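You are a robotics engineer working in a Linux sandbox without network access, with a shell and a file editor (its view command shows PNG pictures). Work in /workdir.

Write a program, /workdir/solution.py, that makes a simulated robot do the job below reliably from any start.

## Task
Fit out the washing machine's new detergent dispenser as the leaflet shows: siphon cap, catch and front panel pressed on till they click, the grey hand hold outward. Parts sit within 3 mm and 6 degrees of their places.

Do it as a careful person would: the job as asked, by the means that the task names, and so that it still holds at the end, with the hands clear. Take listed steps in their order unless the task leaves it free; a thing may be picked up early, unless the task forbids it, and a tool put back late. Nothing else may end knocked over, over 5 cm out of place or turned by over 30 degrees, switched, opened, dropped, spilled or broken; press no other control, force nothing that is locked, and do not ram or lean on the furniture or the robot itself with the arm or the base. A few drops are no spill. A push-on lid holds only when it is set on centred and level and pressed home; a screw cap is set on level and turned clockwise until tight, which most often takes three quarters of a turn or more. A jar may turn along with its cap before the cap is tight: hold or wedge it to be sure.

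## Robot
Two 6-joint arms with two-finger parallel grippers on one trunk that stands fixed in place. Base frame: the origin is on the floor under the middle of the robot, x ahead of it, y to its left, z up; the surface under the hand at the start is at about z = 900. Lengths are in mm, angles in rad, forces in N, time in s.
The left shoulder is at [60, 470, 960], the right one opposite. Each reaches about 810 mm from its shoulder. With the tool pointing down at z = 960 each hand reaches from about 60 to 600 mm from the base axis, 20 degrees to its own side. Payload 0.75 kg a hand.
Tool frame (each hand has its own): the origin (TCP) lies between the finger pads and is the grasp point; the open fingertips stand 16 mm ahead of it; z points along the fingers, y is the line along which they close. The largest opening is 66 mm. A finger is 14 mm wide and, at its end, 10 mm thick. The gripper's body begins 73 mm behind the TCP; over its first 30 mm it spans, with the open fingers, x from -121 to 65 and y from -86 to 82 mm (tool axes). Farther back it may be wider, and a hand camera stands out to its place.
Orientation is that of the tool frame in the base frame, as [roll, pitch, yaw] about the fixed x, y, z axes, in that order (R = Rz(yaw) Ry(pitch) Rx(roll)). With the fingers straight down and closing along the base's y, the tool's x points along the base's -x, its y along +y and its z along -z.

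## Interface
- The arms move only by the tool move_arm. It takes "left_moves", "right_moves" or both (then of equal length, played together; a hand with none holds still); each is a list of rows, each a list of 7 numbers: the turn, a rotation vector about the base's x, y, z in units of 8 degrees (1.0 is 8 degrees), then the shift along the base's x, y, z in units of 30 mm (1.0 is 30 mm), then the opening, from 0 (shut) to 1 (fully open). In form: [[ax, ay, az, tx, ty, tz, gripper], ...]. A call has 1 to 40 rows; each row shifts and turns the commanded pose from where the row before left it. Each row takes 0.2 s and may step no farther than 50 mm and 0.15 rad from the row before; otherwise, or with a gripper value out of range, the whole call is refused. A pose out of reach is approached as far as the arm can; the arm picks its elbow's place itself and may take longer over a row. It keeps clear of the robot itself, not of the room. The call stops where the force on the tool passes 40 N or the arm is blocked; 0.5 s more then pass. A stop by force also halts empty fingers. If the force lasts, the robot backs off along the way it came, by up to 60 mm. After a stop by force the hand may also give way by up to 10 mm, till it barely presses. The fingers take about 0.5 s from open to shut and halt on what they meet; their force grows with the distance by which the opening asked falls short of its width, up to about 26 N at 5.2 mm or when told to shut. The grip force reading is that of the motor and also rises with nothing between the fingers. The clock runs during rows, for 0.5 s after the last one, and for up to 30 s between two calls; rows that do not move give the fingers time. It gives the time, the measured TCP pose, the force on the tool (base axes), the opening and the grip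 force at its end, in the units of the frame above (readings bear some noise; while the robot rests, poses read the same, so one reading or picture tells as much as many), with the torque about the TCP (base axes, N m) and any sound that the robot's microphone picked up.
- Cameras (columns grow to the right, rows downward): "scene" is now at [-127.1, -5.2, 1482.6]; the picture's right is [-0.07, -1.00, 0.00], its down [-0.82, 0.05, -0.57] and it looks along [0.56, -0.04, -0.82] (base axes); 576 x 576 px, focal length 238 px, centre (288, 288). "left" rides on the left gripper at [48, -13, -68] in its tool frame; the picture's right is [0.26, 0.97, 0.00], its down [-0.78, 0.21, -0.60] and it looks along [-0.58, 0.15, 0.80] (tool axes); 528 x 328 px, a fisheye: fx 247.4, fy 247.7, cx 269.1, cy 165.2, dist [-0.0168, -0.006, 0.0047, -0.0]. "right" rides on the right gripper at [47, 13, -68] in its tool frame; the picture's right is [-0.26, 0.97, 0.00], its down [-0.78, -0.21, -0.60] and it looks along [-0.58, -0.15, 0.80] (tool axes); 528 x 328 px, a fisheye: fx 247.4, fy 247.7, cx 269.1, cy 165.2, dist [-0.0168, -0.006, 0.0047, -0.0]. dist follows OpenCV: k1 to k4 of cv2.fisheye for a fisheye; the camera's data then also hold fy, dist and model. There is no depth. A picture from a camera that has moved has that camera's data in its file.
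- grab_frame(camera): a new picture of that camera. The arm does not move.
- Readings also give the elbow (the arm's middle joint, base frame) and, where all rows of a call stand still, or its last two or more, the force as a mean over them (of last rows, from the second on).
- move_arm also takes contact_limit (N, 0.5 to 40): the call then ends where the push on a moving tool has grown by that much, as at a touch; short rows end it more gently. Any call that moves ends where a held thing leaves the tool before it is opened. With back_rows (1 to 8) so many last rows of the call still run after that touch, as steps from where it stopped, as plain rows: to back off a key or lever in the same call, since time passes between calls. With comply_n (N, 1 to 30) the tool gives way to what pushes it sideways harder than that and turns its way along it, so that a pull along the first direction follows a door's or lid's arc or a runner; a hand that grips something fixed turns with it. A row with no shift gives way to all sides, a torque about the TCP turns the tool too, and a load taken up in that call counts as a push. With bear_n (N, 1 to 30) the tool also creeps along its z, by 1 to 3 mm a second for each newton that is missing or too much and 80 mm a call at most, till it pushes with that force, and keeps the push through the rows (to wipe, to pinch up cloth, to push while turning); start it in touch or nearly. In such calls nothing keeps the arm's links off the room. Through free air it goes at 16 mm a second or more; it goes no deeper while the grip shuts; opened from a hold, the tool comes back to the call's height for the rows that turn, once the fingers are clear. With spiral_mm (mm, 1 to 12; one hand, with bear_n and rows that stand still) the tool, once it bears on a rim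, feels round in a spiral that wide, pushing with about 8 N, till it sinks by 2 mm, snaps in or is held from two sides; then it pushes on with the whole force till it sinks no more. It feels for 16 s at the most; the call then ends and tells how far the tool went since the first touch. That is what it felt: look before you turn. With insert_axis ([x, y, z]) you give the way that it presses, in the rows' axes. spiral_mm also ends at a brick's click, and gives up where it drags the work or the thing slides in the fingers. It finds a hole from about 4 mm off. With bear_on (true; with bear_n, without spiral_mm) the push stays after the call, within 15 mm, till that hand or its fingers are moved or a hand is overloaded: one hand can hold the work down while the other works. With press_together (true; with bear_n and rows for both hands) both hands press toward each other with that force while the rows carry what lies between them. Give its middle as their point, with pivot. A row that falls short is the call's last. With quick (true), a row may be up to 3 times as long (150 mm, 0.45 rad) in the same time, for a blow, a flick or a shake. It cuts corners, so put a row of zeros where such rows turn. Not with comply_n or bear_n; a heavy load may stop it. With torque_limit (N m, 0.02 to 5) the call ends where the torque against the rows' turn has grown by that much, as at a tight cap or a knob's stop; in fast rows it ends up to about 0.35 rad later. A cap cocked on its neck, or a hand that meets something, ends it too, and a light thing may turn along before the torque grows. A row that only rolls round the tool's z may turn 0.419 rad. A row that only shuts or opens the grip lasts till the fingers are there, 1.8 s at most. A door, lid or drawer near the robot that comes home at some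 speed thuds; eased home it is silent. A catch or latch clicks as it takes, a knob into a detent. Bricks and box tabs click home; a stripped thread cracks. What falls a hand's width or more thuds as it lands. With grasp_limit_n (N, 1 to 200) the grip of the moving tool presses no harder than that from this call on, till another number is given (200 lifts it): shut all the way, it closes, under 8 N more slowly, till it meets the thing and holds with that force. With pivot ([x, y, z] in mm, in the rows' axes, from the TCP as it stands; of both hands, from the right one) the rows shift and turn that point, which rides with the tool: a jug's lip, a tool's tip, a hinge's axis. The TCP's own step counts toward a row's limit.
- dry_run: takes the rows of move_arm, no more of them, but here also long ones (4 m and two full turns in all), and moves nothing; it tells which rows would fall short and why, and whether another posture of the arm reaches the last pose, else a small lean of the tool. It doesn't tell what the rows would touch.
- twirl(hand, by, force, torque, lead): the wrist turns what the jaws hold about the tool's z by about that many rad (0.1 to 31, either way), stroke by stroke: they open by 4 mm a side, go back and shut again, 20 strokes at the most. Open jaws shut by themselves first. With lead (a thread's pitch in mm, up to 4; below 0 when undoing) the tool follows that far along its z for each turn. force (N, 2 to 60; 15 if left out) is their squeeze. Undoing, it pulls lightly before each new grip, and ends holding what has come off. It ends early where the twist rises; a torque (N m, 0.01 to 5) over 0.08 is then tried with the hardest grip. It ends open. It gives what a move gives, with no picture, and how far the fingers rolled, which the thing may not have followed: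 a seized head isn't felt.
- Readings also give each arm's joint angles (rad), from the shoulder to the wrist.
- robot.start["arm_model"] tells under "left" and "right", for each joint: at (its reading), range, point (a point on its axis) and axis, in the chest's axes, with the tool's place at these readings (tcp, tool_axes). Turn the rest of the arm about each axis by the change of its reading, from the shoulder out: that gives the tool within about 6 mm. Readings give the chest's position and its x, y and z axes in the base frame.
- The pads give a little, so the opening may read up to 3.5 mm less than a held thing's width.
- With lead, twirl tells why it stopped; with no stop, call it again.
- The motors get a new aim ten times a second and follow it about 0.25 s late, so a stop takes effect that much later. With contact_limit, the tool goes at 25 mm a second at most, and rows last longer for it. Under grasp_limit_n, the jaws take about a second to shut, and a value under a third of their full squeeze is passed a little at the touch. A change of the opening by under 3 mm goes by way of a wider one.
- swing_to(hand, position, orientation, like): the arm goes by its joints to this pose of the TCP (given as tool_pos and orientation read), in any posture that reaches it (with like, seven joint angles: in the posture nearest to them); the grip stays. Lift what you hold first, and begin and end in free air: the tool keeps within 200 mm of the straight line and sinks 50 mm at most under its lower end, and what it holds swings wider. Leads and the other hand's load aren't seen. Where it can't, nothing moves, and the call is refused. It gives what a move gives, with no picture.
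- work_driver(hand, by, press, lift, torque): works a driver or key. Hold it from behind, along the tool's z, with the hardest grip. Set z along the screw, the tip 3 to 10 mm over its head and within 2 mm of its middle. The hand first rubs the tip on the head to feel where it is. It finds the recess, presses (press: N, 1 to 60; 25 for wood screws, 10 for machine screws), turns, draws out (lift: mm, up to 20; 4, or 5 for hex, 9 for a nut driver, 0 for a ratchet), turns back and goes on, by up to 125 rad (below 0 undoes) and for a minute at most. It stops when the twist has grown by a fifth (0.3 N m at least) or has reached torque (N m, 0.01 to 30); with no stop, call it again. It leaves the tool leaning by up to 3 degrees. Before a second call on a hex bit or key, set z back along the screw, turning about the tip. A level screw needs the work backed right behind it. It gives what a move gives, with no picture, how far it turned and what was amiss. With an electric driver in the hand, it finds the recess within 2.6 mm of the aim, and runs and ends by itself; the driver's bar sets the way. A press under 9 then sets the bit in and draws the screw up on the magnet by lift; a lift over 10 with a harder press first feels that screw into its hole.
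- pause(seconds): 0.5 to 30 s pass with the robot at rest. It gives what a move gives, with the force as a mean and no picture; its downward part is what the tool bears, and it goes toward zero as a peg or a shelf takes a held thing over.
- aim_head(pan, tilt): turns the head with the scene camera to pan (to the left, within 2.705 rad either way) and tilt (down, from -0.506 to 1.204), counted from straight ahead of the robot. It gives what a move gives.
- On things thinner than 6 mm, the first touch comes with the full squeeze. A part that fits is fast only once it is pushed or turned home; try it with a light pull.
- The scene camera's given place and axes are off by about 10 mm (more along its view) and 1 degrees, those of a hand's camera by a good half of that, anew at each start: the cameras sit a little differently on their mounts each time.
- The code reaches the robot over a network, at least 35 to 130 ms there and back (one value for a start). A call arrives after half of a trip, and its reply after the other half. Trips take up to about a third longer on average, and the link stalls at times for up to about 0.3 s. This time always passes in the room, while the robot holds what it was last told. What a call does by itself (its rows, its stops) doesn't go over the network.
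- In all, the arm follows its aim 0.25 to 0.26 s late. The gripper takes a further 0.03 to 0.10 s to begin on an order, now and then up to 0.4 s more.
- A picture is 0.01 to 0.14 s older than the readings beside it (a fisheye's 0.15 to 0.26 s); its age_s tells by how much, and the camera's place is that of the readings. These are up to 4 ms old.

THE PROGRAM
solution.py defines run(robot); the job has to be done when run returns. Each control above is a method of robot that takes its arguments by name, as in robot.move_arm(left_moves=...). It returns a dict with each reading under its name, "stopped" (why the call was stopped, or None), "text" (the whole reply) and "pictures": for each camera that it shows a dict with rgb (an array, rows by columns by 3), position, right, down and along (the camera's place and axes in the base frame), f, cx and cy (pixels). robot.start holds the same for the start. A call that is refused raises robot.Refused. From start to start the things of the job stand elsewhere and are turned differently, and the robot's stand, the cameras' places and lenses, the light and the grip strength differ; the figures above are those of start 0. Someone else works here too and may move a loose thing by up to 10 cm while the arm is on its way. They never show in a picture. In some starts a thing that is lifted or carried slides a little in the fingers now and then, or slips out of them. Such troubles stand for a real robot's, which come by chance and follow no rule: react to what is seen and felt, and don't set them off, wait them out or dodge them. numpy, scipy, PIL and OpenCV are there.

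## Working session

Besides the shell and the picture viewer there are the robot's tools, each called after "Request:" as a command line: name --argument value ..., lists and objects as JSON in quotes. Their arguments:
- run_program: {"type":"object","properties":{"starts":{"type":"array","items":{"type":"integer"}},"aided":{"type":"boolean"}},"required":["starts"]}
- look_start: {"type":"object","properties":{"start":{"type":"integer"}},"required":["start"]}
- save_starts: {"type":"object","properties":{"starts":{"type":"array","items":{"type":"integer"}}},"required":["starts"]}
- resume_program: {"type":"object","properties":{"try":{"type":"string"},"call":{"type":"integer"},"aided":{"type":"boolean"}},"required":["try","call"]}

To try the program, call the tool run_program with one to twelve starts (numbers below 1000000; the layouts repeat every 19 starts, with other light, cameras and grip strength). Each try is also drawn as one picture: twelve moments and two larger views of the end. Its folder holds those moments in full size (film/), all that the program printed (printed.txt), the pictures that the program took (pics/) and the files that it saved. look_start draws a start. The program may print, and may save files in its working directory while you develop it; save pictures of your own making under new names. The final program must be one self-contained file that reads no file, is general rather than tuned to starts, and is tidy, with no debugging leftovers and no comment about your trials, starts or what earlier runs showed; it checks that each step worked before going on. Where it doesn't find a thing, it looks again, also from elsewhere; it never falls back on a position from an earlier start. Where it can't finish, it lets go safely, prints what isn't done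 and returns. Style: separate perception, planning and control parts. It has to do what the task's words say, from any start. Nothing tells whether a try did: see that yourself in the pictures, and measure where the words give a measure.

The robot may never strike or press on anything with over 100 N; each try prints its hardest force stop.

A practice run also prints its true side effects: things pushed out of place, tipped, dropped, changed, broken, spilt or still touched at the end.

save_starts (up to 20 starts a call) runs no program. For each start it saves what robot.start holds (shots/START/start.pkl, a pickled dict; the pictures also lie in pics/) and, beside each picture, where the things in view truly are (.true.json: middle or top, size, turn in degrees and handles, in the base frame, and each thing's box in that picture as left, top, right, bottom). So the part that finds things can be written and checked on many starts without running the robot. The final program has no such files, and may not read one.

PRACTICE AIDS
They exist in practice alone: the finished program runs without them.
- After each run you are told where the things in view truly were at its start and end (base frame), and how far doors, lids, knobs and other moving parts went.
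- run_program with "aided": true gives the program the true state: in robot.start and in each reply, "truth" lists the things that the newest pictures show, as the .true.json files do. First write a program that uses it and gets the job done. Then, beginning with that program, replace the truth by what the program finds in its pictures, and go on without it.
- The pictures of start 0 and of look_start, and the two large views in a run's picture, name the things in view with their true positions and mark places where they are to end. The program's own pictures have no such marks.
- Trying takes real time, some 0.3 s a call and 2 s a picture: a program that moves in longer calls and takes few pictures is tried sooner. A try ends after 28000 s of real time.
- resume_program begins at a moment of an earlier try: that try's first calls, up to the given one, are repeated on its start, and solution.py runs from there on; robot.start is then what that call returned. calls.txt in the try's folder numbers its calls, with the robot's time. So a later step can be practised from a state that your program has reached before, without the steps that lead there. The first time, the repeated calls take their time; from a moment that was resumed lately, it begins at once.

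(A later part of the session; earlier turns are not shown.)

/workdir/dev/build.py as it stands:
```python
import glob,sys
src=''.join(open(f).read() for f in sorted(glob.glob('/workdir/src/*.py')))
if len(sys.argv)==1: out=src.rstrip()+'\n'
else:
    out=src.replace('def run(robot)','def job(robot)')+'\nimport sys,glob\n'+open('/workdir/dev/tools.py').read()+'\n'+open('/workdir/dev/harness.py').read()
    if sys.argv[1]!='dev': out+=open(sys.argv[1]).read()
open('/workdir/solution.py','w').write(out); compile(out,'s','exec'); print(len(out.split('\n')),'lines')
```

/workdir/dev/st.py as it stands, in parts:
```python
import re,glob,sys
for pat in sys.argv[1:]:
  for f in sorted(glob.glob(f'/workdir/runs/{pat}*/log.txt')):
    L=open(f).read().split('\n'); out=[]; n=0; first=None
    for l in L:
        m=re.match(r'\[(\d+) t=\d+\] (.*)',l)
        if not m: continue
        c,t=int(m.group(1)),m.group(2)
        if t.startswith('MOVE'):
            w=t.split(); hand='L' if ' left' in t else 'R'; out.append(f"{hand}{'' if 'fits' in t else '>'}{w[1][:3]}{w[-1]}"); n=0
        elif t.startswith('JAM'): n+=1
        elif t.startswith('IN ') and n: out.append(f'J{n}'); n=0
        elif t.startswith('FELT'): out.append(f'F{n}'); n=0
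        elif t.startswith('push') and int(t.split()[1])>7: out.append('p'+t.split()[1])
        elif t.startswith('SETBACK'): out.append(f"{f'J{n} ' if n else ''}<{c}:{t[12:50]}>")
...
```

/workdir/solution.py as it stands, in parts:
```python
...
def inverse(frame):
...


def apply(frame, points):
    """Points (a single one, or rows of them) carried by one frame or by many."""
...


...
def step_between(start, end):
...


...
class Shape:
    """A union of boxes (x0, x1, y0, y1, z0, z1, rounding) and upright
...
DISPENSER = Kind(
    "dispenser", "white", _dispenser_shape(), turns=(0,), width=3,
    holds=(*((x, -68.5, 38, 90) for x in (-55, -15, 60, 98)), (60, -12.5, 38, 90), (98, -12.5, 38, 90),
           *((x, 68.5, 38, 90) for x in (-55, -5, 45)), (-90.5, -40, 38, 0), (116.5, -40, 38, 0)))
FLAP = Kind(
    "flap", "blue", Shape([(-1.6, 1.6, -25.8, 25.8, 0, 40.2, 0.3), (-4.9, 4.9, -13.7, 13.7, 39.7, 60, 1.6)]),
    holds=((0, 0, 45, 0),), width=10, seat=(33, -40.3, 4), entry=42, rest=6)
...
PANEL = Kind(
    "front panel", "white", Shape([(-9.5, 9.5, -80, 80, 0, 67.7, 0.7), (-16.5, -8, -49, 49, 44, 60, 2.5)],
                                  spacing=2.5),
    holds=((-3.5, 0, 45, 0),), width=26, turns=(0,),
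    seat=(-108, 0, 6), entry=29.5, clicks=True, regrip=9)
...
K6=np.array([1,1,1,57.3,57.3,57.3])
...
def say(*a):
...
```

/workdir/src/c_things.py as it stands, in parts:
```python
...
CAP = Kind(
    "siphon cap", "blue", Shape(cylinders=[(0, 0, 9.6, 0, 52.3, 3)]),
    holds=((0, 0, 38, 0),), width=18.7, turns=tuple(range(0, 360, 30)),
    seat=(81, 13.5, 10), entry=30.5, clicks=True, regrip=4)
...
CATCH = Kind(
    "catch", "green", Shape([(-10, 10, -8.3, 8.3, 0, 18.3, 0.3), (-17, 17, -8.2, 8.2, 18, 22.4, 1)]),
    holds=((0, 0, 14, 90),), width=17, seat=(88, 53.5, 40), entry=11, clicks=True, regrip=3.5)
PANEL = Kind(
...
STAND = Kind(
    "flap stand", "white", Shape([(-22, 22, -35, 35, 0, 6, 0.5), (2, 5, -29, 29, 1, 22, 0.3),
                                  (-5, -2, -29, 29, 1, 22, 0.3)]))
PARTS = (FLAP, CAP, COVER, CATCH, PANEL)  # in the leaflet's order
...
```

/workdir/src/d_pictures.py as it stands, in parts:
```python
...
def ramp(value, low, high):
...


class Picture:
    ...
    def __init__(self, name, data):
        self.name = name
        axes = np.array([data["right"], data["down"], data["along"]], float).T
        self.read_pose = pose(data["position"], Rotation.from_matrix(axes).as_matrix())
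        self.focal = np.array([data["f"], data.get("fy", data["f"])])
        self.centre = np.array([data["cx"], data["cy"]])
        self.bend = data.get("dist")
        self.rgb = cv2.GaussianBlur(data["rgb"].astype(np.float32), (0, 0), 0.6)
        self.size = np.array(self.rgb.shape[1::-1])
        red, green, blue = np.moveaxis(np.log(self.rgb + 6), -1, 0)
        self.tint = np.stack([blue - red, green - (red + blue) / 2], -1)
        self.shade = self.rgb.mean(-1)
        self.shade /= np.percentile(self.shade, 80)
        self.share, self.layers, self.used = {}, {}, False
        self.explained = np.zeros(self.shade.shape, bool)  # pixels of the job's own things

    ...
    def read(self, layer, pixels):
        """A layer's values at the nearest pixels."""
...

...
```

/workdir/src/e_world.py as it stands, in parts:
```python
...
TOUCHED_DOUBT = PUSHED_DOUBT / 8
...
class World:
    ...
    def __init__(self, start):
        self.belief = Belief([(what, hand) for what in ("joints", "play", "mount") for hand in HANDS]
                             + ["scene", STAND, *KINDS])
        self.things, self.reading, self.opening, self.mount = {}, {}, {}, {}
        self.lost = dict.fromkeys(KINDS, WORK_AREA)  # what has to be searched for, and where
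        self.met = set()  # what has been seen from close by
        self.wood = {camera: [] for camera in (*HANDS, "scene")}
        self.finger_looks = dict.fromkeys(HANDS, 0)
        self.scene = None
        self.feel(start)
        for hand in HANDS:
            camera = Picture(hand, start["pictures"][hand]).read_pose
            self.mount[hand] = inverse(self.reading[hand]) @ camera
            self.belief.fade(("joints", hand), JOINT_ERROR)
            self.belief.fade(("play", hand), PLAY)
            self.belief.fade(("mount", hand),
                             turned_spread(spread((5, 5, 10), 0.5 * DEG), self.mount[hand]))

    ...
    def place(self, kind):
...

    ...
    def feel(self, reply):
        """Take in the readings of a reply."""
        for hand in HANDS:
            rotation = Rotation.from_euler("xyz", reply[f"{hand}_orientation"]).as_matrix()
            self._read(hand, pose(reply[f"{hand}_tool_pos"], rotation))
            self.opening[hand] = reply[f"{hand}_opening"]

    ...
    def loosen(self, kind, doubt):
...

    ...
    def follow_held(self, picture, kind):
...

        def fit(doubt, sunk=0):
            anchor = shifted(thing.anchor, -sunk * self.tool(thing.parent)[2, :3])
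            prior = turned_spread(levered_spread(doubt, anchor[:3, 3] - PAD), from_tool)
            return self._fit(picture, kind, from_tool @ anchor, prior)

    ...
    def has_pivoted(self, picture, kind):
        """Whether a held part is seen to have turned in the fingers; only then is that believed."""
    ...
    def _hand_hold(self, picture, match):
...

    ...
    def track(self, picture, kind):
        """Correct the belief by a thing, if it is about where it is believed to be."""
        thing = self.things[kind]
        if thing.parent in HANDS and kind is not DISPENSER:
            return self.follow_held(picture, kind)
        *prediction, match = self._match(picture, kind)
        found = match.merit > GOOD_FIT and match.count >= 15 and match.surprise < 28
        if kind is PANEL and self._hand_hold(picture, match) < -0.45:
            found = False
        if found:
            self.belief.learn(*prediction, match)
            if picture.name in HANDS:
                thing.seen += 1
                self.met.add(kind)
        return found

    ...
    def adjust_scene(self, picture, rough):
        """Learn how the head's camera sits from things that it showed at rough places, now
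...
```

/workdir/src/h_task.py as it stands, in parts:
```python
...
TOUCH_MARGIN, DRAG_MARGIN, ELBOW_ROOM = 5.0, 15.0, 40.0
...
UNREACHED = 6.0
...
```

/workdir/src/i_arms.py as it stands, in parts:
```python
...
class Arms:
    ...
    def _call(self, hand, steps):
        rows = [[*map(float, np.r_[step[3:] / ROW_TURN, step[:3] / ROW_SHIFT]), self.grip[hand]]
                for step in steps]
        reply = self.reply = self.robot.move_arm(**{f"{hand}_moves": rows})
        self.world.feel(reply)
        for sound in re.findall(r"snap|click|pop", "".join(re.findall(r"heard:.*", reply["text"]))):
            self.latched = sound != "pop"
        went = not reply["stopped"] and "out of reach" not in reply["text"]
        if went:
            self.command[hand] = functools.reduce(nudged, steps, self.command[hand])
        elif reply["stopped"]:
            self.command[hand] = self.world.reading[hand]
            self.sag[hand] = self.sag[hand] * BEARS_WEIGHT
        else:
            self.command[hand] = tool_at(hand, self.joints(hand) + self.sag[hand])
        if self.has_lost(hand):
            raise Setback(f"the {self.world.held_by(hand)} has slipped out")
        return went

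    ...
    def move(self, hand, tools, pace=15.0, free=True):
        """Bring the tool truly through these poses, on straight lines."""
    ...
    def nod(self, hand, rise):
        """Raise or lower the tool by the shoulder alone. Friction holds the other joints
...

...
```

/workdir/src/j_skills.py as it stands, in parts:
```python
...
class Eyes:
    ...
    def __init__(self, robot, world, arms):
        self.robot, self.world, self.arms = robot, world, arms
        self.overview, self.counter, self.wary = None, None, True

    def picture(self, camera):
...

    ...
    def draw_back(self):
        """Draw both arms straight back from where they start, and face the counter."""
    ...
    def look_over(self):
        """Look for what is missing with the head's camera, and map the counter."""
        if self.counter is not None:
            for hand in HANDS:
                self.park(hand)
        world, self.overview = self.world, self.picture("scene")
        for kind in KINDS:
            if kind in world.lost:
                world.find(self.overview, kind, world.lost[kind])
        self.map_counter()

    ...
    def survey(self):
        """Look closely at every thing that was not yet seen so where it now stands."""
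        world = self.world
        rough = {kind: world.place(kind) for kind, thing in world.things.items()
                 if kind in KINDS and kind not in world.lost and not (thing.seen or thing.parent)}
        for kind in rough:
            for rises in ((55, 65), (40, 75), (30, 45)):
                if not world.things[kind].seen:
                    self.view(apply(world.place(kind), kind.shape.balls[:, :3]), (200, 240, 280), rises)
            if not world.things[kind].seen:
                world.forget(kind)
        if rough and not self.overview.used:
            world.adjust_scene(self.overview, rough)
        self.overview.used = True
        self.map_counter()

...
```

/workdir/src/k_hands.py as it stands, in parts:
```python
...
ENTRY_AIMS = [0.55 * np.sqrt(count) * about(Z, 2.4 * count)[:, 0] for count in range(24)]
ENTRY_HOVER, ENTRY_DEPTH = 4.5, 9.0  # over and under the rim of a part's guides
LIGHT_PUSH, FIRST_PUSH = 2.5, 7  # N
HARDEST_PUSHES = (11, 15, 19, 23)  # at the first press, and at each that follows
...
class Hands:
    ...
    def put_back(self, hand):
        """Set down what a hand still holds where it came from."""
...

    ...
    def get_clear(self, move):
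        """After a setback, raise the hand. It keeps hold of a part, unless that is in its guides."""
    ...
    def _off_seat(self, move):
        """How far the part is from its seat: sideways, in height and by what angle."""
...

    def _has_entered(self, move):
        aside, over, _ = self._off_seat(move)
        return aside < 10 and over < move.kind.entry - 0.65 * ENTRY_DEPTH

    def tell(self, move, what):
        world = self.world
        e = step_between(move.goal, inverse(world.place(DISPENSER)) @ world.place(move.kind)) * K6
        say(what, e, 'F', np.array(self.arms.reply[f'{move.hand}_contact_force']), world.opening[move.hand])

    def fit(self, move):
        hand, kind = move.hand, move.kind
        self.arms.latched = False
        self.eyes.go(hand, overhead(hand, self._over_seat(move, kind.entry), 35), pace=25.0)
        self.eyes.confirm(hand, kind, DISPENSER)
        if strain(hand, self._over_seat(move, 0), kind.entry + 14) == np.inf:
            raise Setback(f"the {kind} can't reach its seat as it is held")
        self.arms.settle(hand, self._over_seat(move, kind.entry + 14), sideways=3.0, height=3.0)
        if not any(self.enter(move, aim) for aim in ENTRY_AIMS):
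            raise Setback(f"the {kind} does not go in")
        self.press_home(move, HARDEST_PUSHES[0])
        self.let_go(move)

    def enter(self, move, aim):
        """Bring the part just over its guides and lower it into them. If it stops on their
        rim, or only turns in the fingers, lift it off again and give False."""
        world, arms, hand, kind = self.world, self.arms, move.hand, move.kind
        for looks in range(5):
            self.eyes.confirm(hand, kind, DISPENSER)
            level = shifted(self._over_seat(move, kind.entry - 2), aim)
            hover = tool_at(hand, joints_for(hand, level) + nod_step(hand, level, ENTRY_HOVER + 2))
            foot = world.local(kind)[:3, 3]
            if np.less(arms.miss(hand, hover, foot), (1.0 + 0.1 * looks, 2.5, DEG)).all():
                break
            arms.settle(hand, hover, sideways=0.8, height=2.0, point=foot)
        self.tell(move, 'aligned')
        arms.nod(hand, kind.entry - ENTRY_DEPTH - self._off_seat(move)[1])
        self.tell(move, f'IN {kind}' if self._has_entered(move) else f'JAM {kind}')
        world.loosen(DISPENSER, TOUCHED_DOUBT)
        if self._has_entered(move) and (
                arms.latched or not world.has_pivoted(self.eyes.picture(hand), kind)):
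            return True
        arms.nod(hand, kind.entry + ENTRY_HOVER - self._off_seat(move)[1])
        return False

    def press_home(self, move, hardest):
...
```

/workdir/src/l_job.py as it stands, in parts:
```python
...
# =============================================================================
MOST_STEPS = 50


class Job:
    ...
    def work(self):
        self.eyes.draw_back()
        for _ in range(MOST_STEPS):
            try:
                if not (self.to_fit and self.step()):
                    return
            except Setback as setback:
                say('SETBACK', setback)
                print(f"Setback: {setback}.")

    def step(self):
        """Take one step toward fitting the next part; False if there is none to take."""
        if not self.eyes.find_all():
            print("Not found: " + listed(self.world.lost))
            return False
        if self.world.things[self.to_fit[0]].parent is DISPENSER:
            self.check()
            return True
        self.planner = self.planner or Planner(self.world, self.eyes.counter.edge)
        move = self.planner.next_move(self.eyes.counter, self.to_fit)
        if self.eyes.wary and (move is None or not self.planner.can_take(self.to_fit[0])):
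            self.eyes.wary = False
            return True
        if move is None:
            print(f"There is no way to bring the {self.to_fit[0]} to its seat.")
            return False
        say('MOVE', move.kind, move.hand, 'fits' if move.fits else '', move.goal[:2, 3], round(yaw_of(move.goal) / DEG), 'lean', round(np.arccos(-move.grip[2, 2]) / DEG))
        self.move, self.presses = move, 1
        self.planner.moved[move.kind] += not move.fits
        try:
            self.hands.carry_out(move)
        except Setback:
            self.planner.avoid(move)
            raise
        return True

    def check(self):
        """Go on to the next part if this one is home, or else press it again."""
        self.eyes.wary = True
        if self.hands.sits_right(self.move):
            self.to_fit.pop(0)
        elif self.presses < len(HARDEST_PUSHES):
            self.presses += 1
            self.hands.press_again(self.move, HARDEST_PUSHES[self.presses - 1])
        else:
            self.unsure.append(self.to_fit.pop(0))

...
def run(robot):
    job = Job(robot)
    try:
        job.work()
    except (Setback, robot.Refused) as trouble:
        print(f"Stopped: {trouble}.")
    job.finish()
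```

```bash
cd /workdir; python3 - <<'E'
import re
def sub(f,a,b,n=1):
    s=open(f).read(); assert s.count(a)>=1,(f,a); 
    if n==1: assert s.count(a)==1,(f,a,s.count(a))
    open(f,'w').write(s.replace(a,b))
K='src/k_hands.py'
sub(K,'''ENTRY_HOVER, ENTRY_DEPTH = 4.5, 9.0  # over and under the rim of a part's guides
''','''ENTRY_HOVER, ENTRY_DEPTH = 4.5, 9.0  # aimed at, over and under the rim of a part's guides
ON_RIM, ENTERED = 3.2, 5.85  # a part that seems to be less deep is on the rim; deeper, it is in
''')
sub(K,'''        aside, over, _ = self._off_seat(move)
        return aside < 10 and over < move.kind.entry - 0.65 * ENTRY_DEPTH

    def tell(self, move, what):
        world = self.world
        e = step_between(move.goal, inverse(world.place(DISPENSER)) @ world.place(move.kind)) * K6
        say(what, e, 'F', np.array(self.arms.reply[f'{move.hand}_contact_force']), world.opening[move.hand])
''','''        aside, over, _ = self._off_seat(move)
        return aside < 10 and move.kind.entry - over > ENTERED

    def _lower(self, move, depth):
        """Aim the part this deep under the rim of its guides, and give how deep it gets."""
        self.arms.nod(move.hand, move.kind.entry - depth - self._off_seat(move)[1])
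        return move.kind.entry - self._off_seat(move)[1]

    def tell(self, move, what):  #DEV
        world = self.world  #DEV
        e = step_between(move.goal, inverse(world.place(DISPENSER)) @ world.place(move.kind)) * K6  #DEV
        say(what, e, 'F', np.array(self.arms.reply[f'{move.hand}_contact_force']), world.opening[move.hand])  #DEV
  #DEV
''')
sub(K,'''  #DEV

    def fit(''','''  #DEV
    def fit(''')
sub(K,'''        if not any(self.enter(move, aim) for aim in ENTRY_AIMS):
            raise Setback''','''        if not any(self.enter(move, aim) for aim in ENTRY_AIMS):
            if kind is not FLAP:  # the others can be stood up again, to be taken anew
                self.get_clear(move)
                self.put_back(hand)
            raise Setback''')
sub(K,'''        self.tell(move, 'aligned')
        arms.nod(hand, kind.entry - ENTRY_DEPTH - self._off_seat(move)[1])
        self.tell(move, f'IN {kind}' if self._has_entered(move) else f'JAM {kind}')
        world.loosen(DISPENSER, TOUCHED_DOUBT)
        if self._has_entered(move) and (
                arms.latched or not world.has_pivoted(self.eyes.picture(hand), kind)):
            return True
        arms.nod(hand, kind.entry + ENTRY_HOVER - self._off_seat(move)[1])
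        return False
''','''        self.tell(move, 'aligned')  #DEV
        depth, needed = self._lower(move, ENTRY_DEPTH), ENTERED
        if ON_RIM < depth <= ENTERED:  # friction may be all that holds it up
            self.tell(move, f'DOUBT {kind}')  #DEV
            depth, needed = self._lower(move, ENTRY_DEPTH + 4), max(ENTERED, depth + 2)
        self.tell(move, f'IN {kind}' if depth > needed else f'JAM {kind}')  #DEV
        world.loosen(DISPENSER, TOUCHED_DOUBT)
        if arms.latched or depth > needed and not world.has_pivoted(self.eyes.picture(hand), kind):
            return True
        self._lower(move, -ENTRY_HOVER)
        return False
''')
for f in (K,'src/l_job.py','src/e_world.py'):
    L=open(f).read().split('\n')
    L=[l+'  #DEV' if re.match(r'\s+(say\(|self\.tell\(|self\.last ?=)',l) and not l.endswith('#DEV') else l for l in L]
    open(f,'w').write('\n'.join(L))
sub('src/i_arms.py','''        reply = self.reply = self.robot.move_arm(**{f"{hand}_moves": rows})
''','''        reply = self.robot.move_arm(**{f"{hand}_moves": rows})
        self.reply = reply  #DEV
''')
W='src/e_world.py'
sub(W,'''        if kind is PANEL and self._hand_hold(picture, match) < -0.45:''','''        if kind is PANEL and thing.parent is None and self._hand_hold(picture, match) < -0.45:''')
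sub(W,'''        """Take in the readings of a reply."""
''','''        """Take in the readings of a reply."""
        self.time = reply["time_s"]
''')
sub(W,'''        self.scene = None
''','''        self.scene, self.time = None, 0.0
''')
sub('src/d_pictures.py','self.share, self.layers, self.used = {}, {}, False','self.share, self.layers = {}, {}')
J='src/j_skills.py'
sub(J,'''        self.overview, self.counter, self.wary = None, None, True
''','''        self.overview, self.overview_is_new = None, False
        self.counter, self.wary = None, True
''')
sub(J,'''        world, self.overview = self.world, self.picture("scene")
''','''        world, self.overview, self.overview_is_new = self.world, self.picture("scene"), True
''')
sub(J,'''        if rough and not self.overview.used:
            world.adjust_scene(self.overview, rough)
        self.overview.used = True
''','''        if rough and self.overview_is_new:
            world.adjust_scene(self.overview, rough)
        self.overview_is_new = False
''')
L='src/l_job.py'
sub(L,'MOST_STEPS = 50\n','MOST_STEPS, MOST_SETBACKS, LONGEST_TIME = 50, 12, 1800\n')
sub(L,'''        self.eyes.draw_back()
        for _ in range(MOST_STEPS):
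            try:
                if not (self.to_fit and self.step()):
                    return
            except Setback as setback:
''','''        self.eyes.draw_back()
        setbacks = 0
        for _ in range(MOST_STEPS):
            if not self.to_fit or setbacks == MOST_SETBACKS or self.world.time > LONGEST_TIME:
                return
            try:
                if not self.step():
                    return
            except Setback as setback:
                setbacks += 1
''')
sub(L,'''    except (Setback, robot.Refused) as trouble:
        print(f"Stopped: {trouble}.")''','''    except Exception as trouble:  # whatever it is, the hands must be left empty and clear
        traceback.print_exc(file=OUT)  #DEV
        print(f"Stopped: {trouble!r}.")''')
sub('dev/build.py',"out=src.rstrip()+'\\n'","out=''.join(l for l in src.splitlines(True) if not l.rstrip().endswith('#DEV')).rstrip()+'\\n'")
E
python3 dev/build.py; grep -n "say(\|K6\|tell(\|#DEV\|\.last\b\|\.reply\b" solution.py; awk 'length>104' solution.py | cut -c1-140; python3 -m pyflakes solution.py 2>&1 | head; sed -n '/def _has_entered/,/def press_home/p' solution.py
```

```text
2172 lines
    "flap", "blue", Shape([(-1.6, 1.6, -25.8, 25.8, 0, 40.2, 0.3), (-4.9, 4.9, -13.7, 13.7, 39.7, 60, 1.6)]),
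    "cover", "purple", Shape([(-40.2, 40.2, -23.3, 23.3, 0, 4.3, 0.3), (-15.2, 15.2, -5, 5, 1, 27.7, 1.5)]),
    "front panel", "white", Shape([(-9.5, 9.5, -80, 80, 0, 67.7, 0.7), (-16.5, -8, -49, 49, 44, 60, 2.5)],
        lines = apply(place, np.array([[(side * x, y, z) for y in range(-42, 43, 6)] for x, z in spots]))
        grey = ramp(-hold / (white + 0.01), -0.85, -0.65) * (1 - picture.read(picture.share["wood"], pixels[0]))
        leaflet = cv2.morphologyEx(np.uint8(near)[None], cv2.MORPH_OPEN, np.ones((1, self.LEAFLET_WIDTH)))
        costs = np.minimum(later, UNREACHED) + np.where(room < 25, np.inf, ramp(-room, -ELBOW_ROOM, -25))
        searches = [self.look_over] * 2 + [functools.partial(self.sweep, y) for y in range(250, -800, -200)]
python3.13: No module named pyflakes
    def _has_entered(self, move):
        aside, over, _ = self._off_seat(move)
        return aside < 10 and move.kind.entry - over > ENTERED

    def _lower(self, move, depth):
        """Aim the part this deep under the rim of its guides, and give how deep it gets."""
        self.arms.nod(move.hand, move.kind.entry - depth - self._off_seat(move)[1])
        return move.kind.entry - self._off_seat(move)[1]

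    def fit(self, move):
        hand, kind = move.hand, move.kind
        self.arms.latched = False
        self.eyes.go(hand, overhead(hand, self._over_seat(move, kind.entry), 35), pace=25.0)
        self.eyes.confirm(hand, kind, DISPENSER)
        if strain(hand, self._over_seat(move, 0), kind.entry + 14) == np.inf:
            raise Setback(f"the {kind} can't reach its seat as it is held")
        self.arms.settle(hand, self._over_seat(move, kind.entry + 14), sideways=3.0, height=3.0)
        if not any(self.enter(move, aim) for aim in ENTRY_AIMS):
            if kind is not FLAP:  # the others can be stood up again, to be taken anew
                self.get_clear(move)
                self.put_back(hand)
            raise Setback(f"the {kind} does not go in")
        self.press_home(move, HARDEST_PUSHES[0])
        self.let_go(move)

    def enter(self, move, aim):
        """Bring the part just over its guides and lower it into them. If it stops on their
        rim, or only turns in the fingers, lift it off again and give False."""
        world, arms, hand, kind = self.world, self.arms, move.hand, move.kind
        for looks in range(5):
            self.eyes.confirm(hand, kind, DISPENSER)
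            level = shifted(self._over_seat(move, kind.entry - 2), aim)
            hover = tool_at(hand, joints_for(hand, level) + nod_step(hand, level, ENTRY_HOVER + 2))
            foot = world.local(kind)[:3, 3]
            if np.less(arms.miss(hand, hover, foot), (1.0 + 0.1 * looks, 2.5, DEG)).all():
                break
            arms.settle(hand, hover, sideways=0.8, height=2.0, point=foot)
        depth, needed = self._lower(move, ENTRY_DEPTH), ENTERED
        if ON_RIM < depth <= ENTERED:  # friction may be all that holds it up
            depth, needed = self._lower(move, ENTRY_DEPTH + 4), max(ENTERED, depth + 2)
        world.loosen(DISPENSER, TOUCHED_DOUBT)
        if arms.latched or depth > needed and not world.has_pivoted(self.eyes.picture(hand), kind):
            return True
        self._lower(move, -ENTRY_HOVER)
        return False

    def press_home(self, move, hardest):
```

```bash
cd /workdir; python3 - <<'E'
def sub(f,a,b):
    s=open(f).read(); assert s.count(a)==1,(f,a,s.count(a))
    open(f,'w').write(s.replace(a,b))
K='src/k_hands.py'
s=open(K).read()
a=s.index("        depth, needed = self._lower(move, ENTRY_DEPTH), ENTERED"); b=s.index("        self._lower(move, -ENTRY_HOVER)")
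s=s[:a]+'''        depth = self._lower(move, ENTRY_DEPTH)
        in_doubt = ON_RIM < depth <= ENTERED  # friction may be all that holds it up
        in_doubt and self.tell(move, f'DOUBT {kind}')  #DEV
        stuck = in_doubt and self._lower(move, ENTRY_DEPTH + 4) < depth + 2
        entered = self._has_entered(move) and not stuck
        self.tell(move, f'IN {kind}' if entered else f'JAM {kind}')  #DEV
        world.loosen(DISPENSER, TOUCHED_DOUBT)
        if arms.latched or entered and not world.has_pivoted(self.eyes.picture(hand), kind):
            return True
'''+s[b:]
open(K,'w').write(s)
C='src/c_things.py'
sub(C,'''    "flap", "blue", Shape([(-1.6, 1.6, -25.8, 25.8, 0, 40.2, 0.3), (-4.9, 4.9, -13.7, 13.7, 39.7, 60, 1.6)]),''',
'''    "flap", "blue",
    Shape([(-1.6, 1.6, -25.8, 25.8, 0, 40.2, 0.3), (-4.9, 4.9, -13.7, 13.7, 39.7, 60, 1.6)]),''')
sub(C,'''    "cover", "purple", Shape([(-40.2,''','''    "cover", "purple",
    Shape([(-40.2,''')
sub(C,'''    "catch", "green", Shape([(-10,''','''    "catch", "green",
    Shape([(-10,''')
sub(C,'''    "siphon cap", "blue", Shape(''','''    "siphon cap", "blue",
    Shape(''')
sub(C,'''    "front panel", "white", Shape([(-9.5, 9.5, -80, 80, 0, 67.7, 0.7), (-16.5, -8, -49, 49, 44, 60, 2.5)],
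                                  spacing=2.5),''','''    "front panel", "white",
    Shape([(-9.5, 9.5, -80, 80, 0, 67.7, 0.7), (-16.5, -8, -49, 49, 44, 60, 2.5)], spacing=2.5),''')
sub(C,'''    "flap stand", "white", Shape([(-22, 22, -35, 35, 0, 6, 0.5), (2, 5, -29, 29, 1, 22, 0.3),
                                  (-5, -2, -29, 29, 1, 22, 0.3)]))''','''    "flap stand", "white",
    Shape([(-22, 22, -35, 35, 0, 6, 0.5), (2, 5, -29, 29, 1, 22, 0.3), (-5, -2, -29, 29, 1, 22, 0.3)]))''')
D='src/d_pictures.py'
sub(D,'''        lines = apply(place, np.array([[(side * x, y, z) for y in range(-42, 43, 6)] for x, z in spots]))''',
'''        lines = apply(place, [[(side * x, y, z) for y in range(-42, 43, 6)] for x, z in spots])''')
sub(D,'''        grey = ramp(-hold / (white + 0.01), -0.85, -0.65) * (1 - picture.read(picture.share["wood"], pixels[0]))
''','''        wood = picture.read(picture.share["wood"], pixels[0])
        grey = ramp(-hold / (white + 0.01), -0.85, -0.65) * (1 - wood)
''')
sub('src/f_counter.py','''        leaflet = cv2.morphologyEx(np.uint8(near)[None], cv2.MORPH_OPEN, np.ones((1, self.LEAFLET_WIDTH)))''',
'''        leaflet = cv2.morphologyEx(np.uint8(near)[None], cv2.MORPH_OPEN,
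                                   np.ones((1, self.LEAFLET_WIDTH)))''')
sub('src/h_task.py','''        costs = np.minimum(later, UNREACHED) + np.where(room < 25, np.inf, ramp(-room, -ELBOW_ROOM, -25))
''','''        costs = np.minimum(later, UNREACHED)
        costs += np.where(room < 25, np.inf, ramp(-room, -ELBOW_ROOM, -25))
''')
sub('src/j_skills.py','''        searches = [self.look_over] * 2 + [functools.partial(self.sweep, y) for y in range(250, -800, -200)]
        for search in searches:''','''        sweeps = [functools.partial(self.sweep, y) for y in range(250, -800, -200)]
        for search in (self.look_over, self.look_over, *sweeps):''')
sub('src/l_job.py','''        self.move, self.presses = move, 1
''','''        print(f"The {move.hand} hand {'fits' if move.fits else 'moves'} the {move.kind}.")
        self.move, self.presses = move, 1
''')
sub('src/l_job.py','''            self.presses += 1
''','''            print(f"The {self.move.kind} is pressed again.")
            self.presses += 1
''')
E
python3 dev/build.py; awk 'length>104' solution.py | cut -c1-140; python3 - <<'E'
import ast,builtins,symtable
src=open('/workdir/solution.py').read(); t=ast.parse(src)
ns={}; exec(src,ns)
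def walk(s):
    for x in s.get_symbols():
        if x.is_global() and x.is_referenced() and x.get_name() not in ns and not hasattr(builtins,x.get_name()): print('undefined',x.get_name(),s.get_name())
    for c in s.get_children(): walk(c)
walk(symtable.symtable(src,'s','exec'))
import re
names=[n.name for n in ast.walk(t) if isinstance(n,(ast.FunctionDef,ast.ClassDef))]+[k for k in ns if k.isupper()]
print('unused',[n for n in names if len(re.findall(r'\b'+n+r'\b',src))<2])
E
python3 dev/build.py dev
```

```text
2182 lines
undefined count top
unused ['run', '__len__', '__repr__']
2316 lines
```

Request:
run_program --starts '[62,63]' --aided true

```text
start 62: the program ran to its end; ended at 453 s after 284 calls; force stops 0; side effects: none; picture: runs/032_start62/film.png
truly, at the start (base frame, mm): white detergent dispenser middle [524.0, 181.0, 925.0], turned 14.0 degrees; blue liquid flap middle [593.0, -220.0, 936.0], turned -98.0 degrees; purple softener cover middle [474.0, -350.0, 914.0], turned 116.0 degrees; blue siphon cap middle [445.0, -187.0, 926.0], turned 69.0 degrees; green release catch middle [496.0, -234.0, 911.0], turned -88.0 degrees; dispenser front panel middle [556.0, -70.0, 934.0], turned -94.0 degrees; oven mode dial middle [349.0, -310.0, 798.0], turned to 0.0 degrees (shut 0.0, open 270.0); flap stand middle [593.0, -221.0, 911.0], turned -98.0 degrees
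truly, at the end (base frame, mm): white detergent dispenser middle [452.0, -160.0, 925.0], turned -90.0 degrees; blue liquid flap middle [411.0, -193.0, 934.0], turned -90.0 degrees; purple softener cover middle [465.0, -127.0, 948.0], turned -90.0 degrees; blue siphon cap middle [466.0, -241.0, 936.0], turned 23.0 degrees; green release catch middle [506.0, -248.0, 951.0], turned -91.0 degrees; dispenser front panel middle [453.0, -48.0, 940.0], turned -90.0 degrees; leaflet middle [508.0, 595.0, 1033.0], turned -92.0 degrees; oven temperature dial middle [349.0, -650.0, 798.0], turned to 0.0 degrees (shut 0.0, open 260.0); oven mode dial middle [349.0, -310.0, 798.0], turned to 0.0 degrees (shut 0.0, open 270.0)
truly, parts that move: oven mode dial turns from 0 (shut) to 270 (open) degrees: 0 at the start, 0 to 0 on the way, 0 at the end; oven temperature dial turns from 0 (shut) to 260 (open) degrees: 0 at the start, 0 to 0 on the way, 0 at the end; top drawer slides from 0 (shut) to 475 (open) mm: 0 at the start, 0 to 0 on the way, 0 at the end; floor spray bottle trigger turns from 0 (shut) to 20 (open) degrees: -0 at the start, -0 to -0 on the way, -0 at the end; second drawer slides from 0 (shut) to 475 (open) mm: 0 at the start, 0 to 0 on the way, 0 at the end; oven door turns from 0 (shut) to 88 (open) degrees: -0 at the start, -0 to -0 on the way, -0 at the end
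The right hand moves the front panel.
The left hand moves the dispenser.
The right hand fits the flap.
The right hand fits the siphon cap.
The right hand moves the catch.
The right hand moves the dispenser.
The right hand fits the cover.
The right hand fits the catch.
The catch is pressed again.
The right hand fits the front panel.
The front panel is pressed again.
All parts are fitted.
cpu 47

start 63: the program ran to its end; ended at 591 s after 479 calls; force stops 0; side effects: none; picture: runs/032_start63/film.png
truly, at the start (base frame, mm): white detergent dispenser middle [450.0, 274.0, 925.0], turned -2.0 degrees; blue liquid flap middle [420.0, -332.0, 936.0], turned -106.0 degrees; purple softener cover middle [474.0, -198.0, 914.0], turned 85.0 degrees; blue siphon cap middle [431.0, -120.0, 926.0], turned -80.0 degrees; green release catch middle [361.0, -255.0, 911.0], turned -67.0 degrees; dispenser front panel middle [385.0, 56.0, 934.0], turned 125.0 degrees; flap stand middle [420.0, -333.0, 911.0], turned -106.0 degrees; oven mode dial middle [249.0, -260.0, 798.0], turned to 0.0 degrees (shut 0.0, open 270.0); floor spray bottle head middle [639.0, 267.0, 1036.0], turned -78.0 degrees; floor spray bottle trigger middle [632.0, 297.0, 1114.0], turned to -0.0 degrees (shut 0.0, open 20.0); floor spray bottle middle [640.0, 260.0, 1003.0], turned -78.0 degrees; top drawer middle [506.0, 135.0, 772.0], slid to 0.0 (shut 0.0, open 475.0); sponge middle [630.0, -270.0, 916.0]
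truly, at the end (base frame, mm): white detergent dispenser middle [362.0, -48.0, 925.0], turned 90.0 degrees; blue liquid flap middle [402.0, -15.0, 934.0], turned -90.0 degrees; purple softener cover middle [349.0, -79.0, 948.0], turned -90.0 degrees; blue siphon cap middle [349.0, 34.0, 936.0], turned -118.0 degrees; green release catch middle [309.0, 41.0, 951.0], turned -90.0 degrees; dispenser front panel middle [362.0, -160.0, 940.0], turned 90.0 degrees; leaflet middle [425.0, 623.0, 1033.0], turned -89.0 degrees; oven temperature dial middle [249.0, -600.0, 798.0], turned to 0.0 degrees (shut 0.0, open 260.0); flap stand middle [420.0, -333.0, 911.0], turned -106.0 degrees; oven mode dial middle [249.0, -260.0, 798.0], turned to 0.0 degrees (shut 0.0, open 270.0)
truly, parts that move: oven mode dial turns from 0 (shut) to 270 (open) degrees: 0 at the start, 0 to 0 on the way, 0 at the end; floor spray bottle trigger turns from 0 (shut) to 20 (open) degrees: -0 at the start, -0 to -0 on the way, -0 at the end; top drawer slides from 0 (shut) to 475 (open) mm: 0 at the start, 0 to 0 on the way, 0 at the end; oven temperature dial turns from 0 (shut) to 260 (open) degrees: 0 at the start, 0 to 0 on the way, 0 at the end; second drawer slides from 0 (shut) to 475 (open) mm: 0 at the start, 0 to 0 on the way, 0 at the end
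The right hand moves the siphon cap.
The right hand moves the front panel.
The left hand moves the dispenser.
The right hand fits the flap.
The right hand fits the siphon cap.
The right hand fits the cover.
The right hand fits the catch.
The right hand fits the front panel.
The front panel is pressed again.
All parts are fitted.
cpu 74
```

```bash
cd /workdir; python3 dev/st.py 032 | cut -c1-300; grep -h -A1 DOUBT runs/032_start*/log.txt | grep -v "^--" | sed 's/ F .*//' | paste - - | cut -c1-170; grep -h -B4 -A14 "heard: pop" runs/032_start*/log.txt | grep -v "see \|pivot" | cut -c1-140 | head -50; grep -h SEATED runs/032_*/log.txt | cut -c1-110
```

```text
62 R>fro48 L>dis36 Rfla36 J1 Rsip24 p11 R>cat0 R>dis12 Rcov12 Rcat12 p11 Rfro36 p11
63 R>sip12 R>fro36 L>dis12 Rfla24 J4 Rsip24 J7 Rcov12 Rcat24 J1 Rfro0 p11
[80 t=160] DOUBT flap [-0.2 0.5 38.3 0.1 -0.2 0.3]	[81 t=161] IN flap [0.2 0.2 32. -0.1 -0.8 0.2]
[214 t=350] DOUBT catch [0.5 -0.2 7.5 -0.4 0.1 -0. ]	[215 t=352] IN catch [0.6 -0.1 2.3 -1.1 -0.2 -0. ]
[87 t=170] SEATED flap True False [0.2 0.3 -0.5 -0.4 0.1 -0.6] F [-1.4 -2.2 -8. ] 20.4
[118 t=215] SEATED siphon cap True True [0.7 -0.4 -0.4 -2.5 -2.6 -0. ] F [1. -0.5 -7.6] 29.0
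[196 t=327] SEATED cover True False [0.7 -1.2 -0.4 -0.2 -0.9 -0.1] F [-1.8 -1.4 -7.8] 20.1
[223 t=362] SEATED catch True False [-0.3 -0.8 -0.4 -1. 0.6 -1. ] F [-1.2 -1.1 -8.1] 27.1
[235 t=376] SEATED catch True True [-0.1 -0.1 -1.2 1.3 -0.2 -0.5] F [-1.2 -0.6 -8.2] 27.4
[268 t=428] SEATED front panel True False [0. 0.5 1.4 -0.2 -0.3 0. ] F [-0.5 -2. -9.4] 35.5
[283 t=446] SEATED front panel True True [0.2 0.6 0.6 -0.3 -0.5 -0.1] F [-0.5 -2.4 -8.1] 36.4
[200 t=279] SEATED flap True False [0.5 -1.1 -0. -0.3 -0.8 -0.4] F [-1.7 -1. -9.9] 20.0
[362 t=443] SEATED siphon cap True True [0. -0.2 0.3 -0.5 -0.4 -0.2] F [-0.6 -1.8 -8.1] 28.5
[402 t=490] SEATED cover True False [0.2 0.2 -0.7 -0.2 0.8 0.3] F [-0.8 -0.3 -8.6] 19.9
[440 t=538] SEATED catch True True [-0.4 -0.1 -0.3 -0.3 1.4 0. ] F [-0.3 -0.7 -9.1] 26.9
[466 t=572] SEATED front panel True False [-0.5 0.4 0.9 -0.4 0.3 -0. ] F [-1. -0.9 -8.5] 36.2
[478 t=585] SEATED front panel True True [-0.3 0.6 0.4 -0.1 -0. -0. ] F [-0.6 -0.4 -8.4] 36.2
```

```bash
cd /workdir; python3 dev/build.py; cp solution.py old/final_033.py; cp -r src old/src_033; grep -n "say(\|K6\|tell(\|#DEV\|open(\|truth" solution.py; sed -n '/^# Control: the job/,$p' solution.py
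```

```text
2182 lines
# Control: the job
# =============================================================================
MOST_STEPS, MOST_SETBACKS, LONGEST_TIME = 50, 12, 1800


class Job:
    """Fits the parts in the leaflet's order, choosing each step from what was last seen."""

    def __init__(self, robot):
        self.world = World(robot.start)
        self.arms = Arms(robot, self.world)
        self.eyes = Eyes(robot, self.world, self.arms)
        self.hands = Hands(self.world, self.arms, self.eyes)
        self.planner, self.move, self.presses = None, None, 0
        self.to_fit, self.unsure = list(PARTS), []

    def work(self):
        self.eyes.draw_back()
        setbacks = 0
        for _ in range(MOST_STEPS):
            if not self.to_fit or setbacks == MOST_SETBACKS or self.world.time > LONGEST_TIME:
                return
            try:
                if not self.step():
                    return
            except Setback as setback:
                setbacks += 1
                print(f"Setback: {setback}.")

    def step(self):
        """Take one step toward fitting the next part; False if there is none to take."""
        if not self.eyes.find_all():
            print("Not found: " + listed(self.world.lost))
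            return False
        if self.world.things[self.to_fit[0]].parent is DISPENSER:
            self.check()
            return True
        self.planner = self.planner or Planner(self.world, self.eyes.counter.edge)
        move = self.planner.next_move(self.eyes.counter, self.to_fit)
        if self.eyes.wary and (move is None or not self.planner.can_take(self.to_fit[0])):
            self.eyes.wary = False
            return True
        if move is None:
            print(f"There is no way to bring the {self.to_fit[0]} to its seat.")
            return False
        print(f"The {move.hand} hand {'fits' if move.fits else 'moves'} the {move.kind}.")
        self.move, self.presses = move, 1
        self.planner.moved[move.kind] += not move.fits
        try:
            self.hands.carry_out(move)
        except Setback:
            self.planner.avoid(move)
            raise
        return True

    def check(self):
        """Go on to the next part if this one is home, or else press it again."""
        self.eyes.wary = True
        if self.hands.sits_right(self.move):
            self.to_fit.pop(0)
        elif self.presses < len(HARDEST_PUSHES):
            print(f"The {self.move.kind} is pressed again.")
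            self.presses += 1
            self.hands.press_again(self.move, HARDEST_PUSHES[self.presses - 1])
        else:
            self.unsure.append(self.to_fit.pop(0))

    def finish(self):
        """Leave the hands empty and clear, and say how far the job got."""
        for action, hand in itertools.product((self.hands.put_back, self.eyes.park), HANDS):
            try:
                action(hand)
            except (Setback, self.arms.robot.Refused) as trouble:
                print(f"While finishing: {trouble}.")
        if self.unsure:
            print("Put in, but perhaps not home: " + listed(self.unsure))
        if self.to_fit:
            print("Not fitted: " + listed(self.to_fit))
        if not self.unsure and not self.to_fit:
            print("All parts are fitted.")


def listed(kinds):
    return ", ".join(kind.name for kind in kinds) + "."


def run(robot):
    job = Job(robot)
    try:
        job.work()
    except Exception as trouble:  # whatever it is, the hands must be left empty and clear
        print(f"Stopped: {trouble!r}.")
    job.finish()
```

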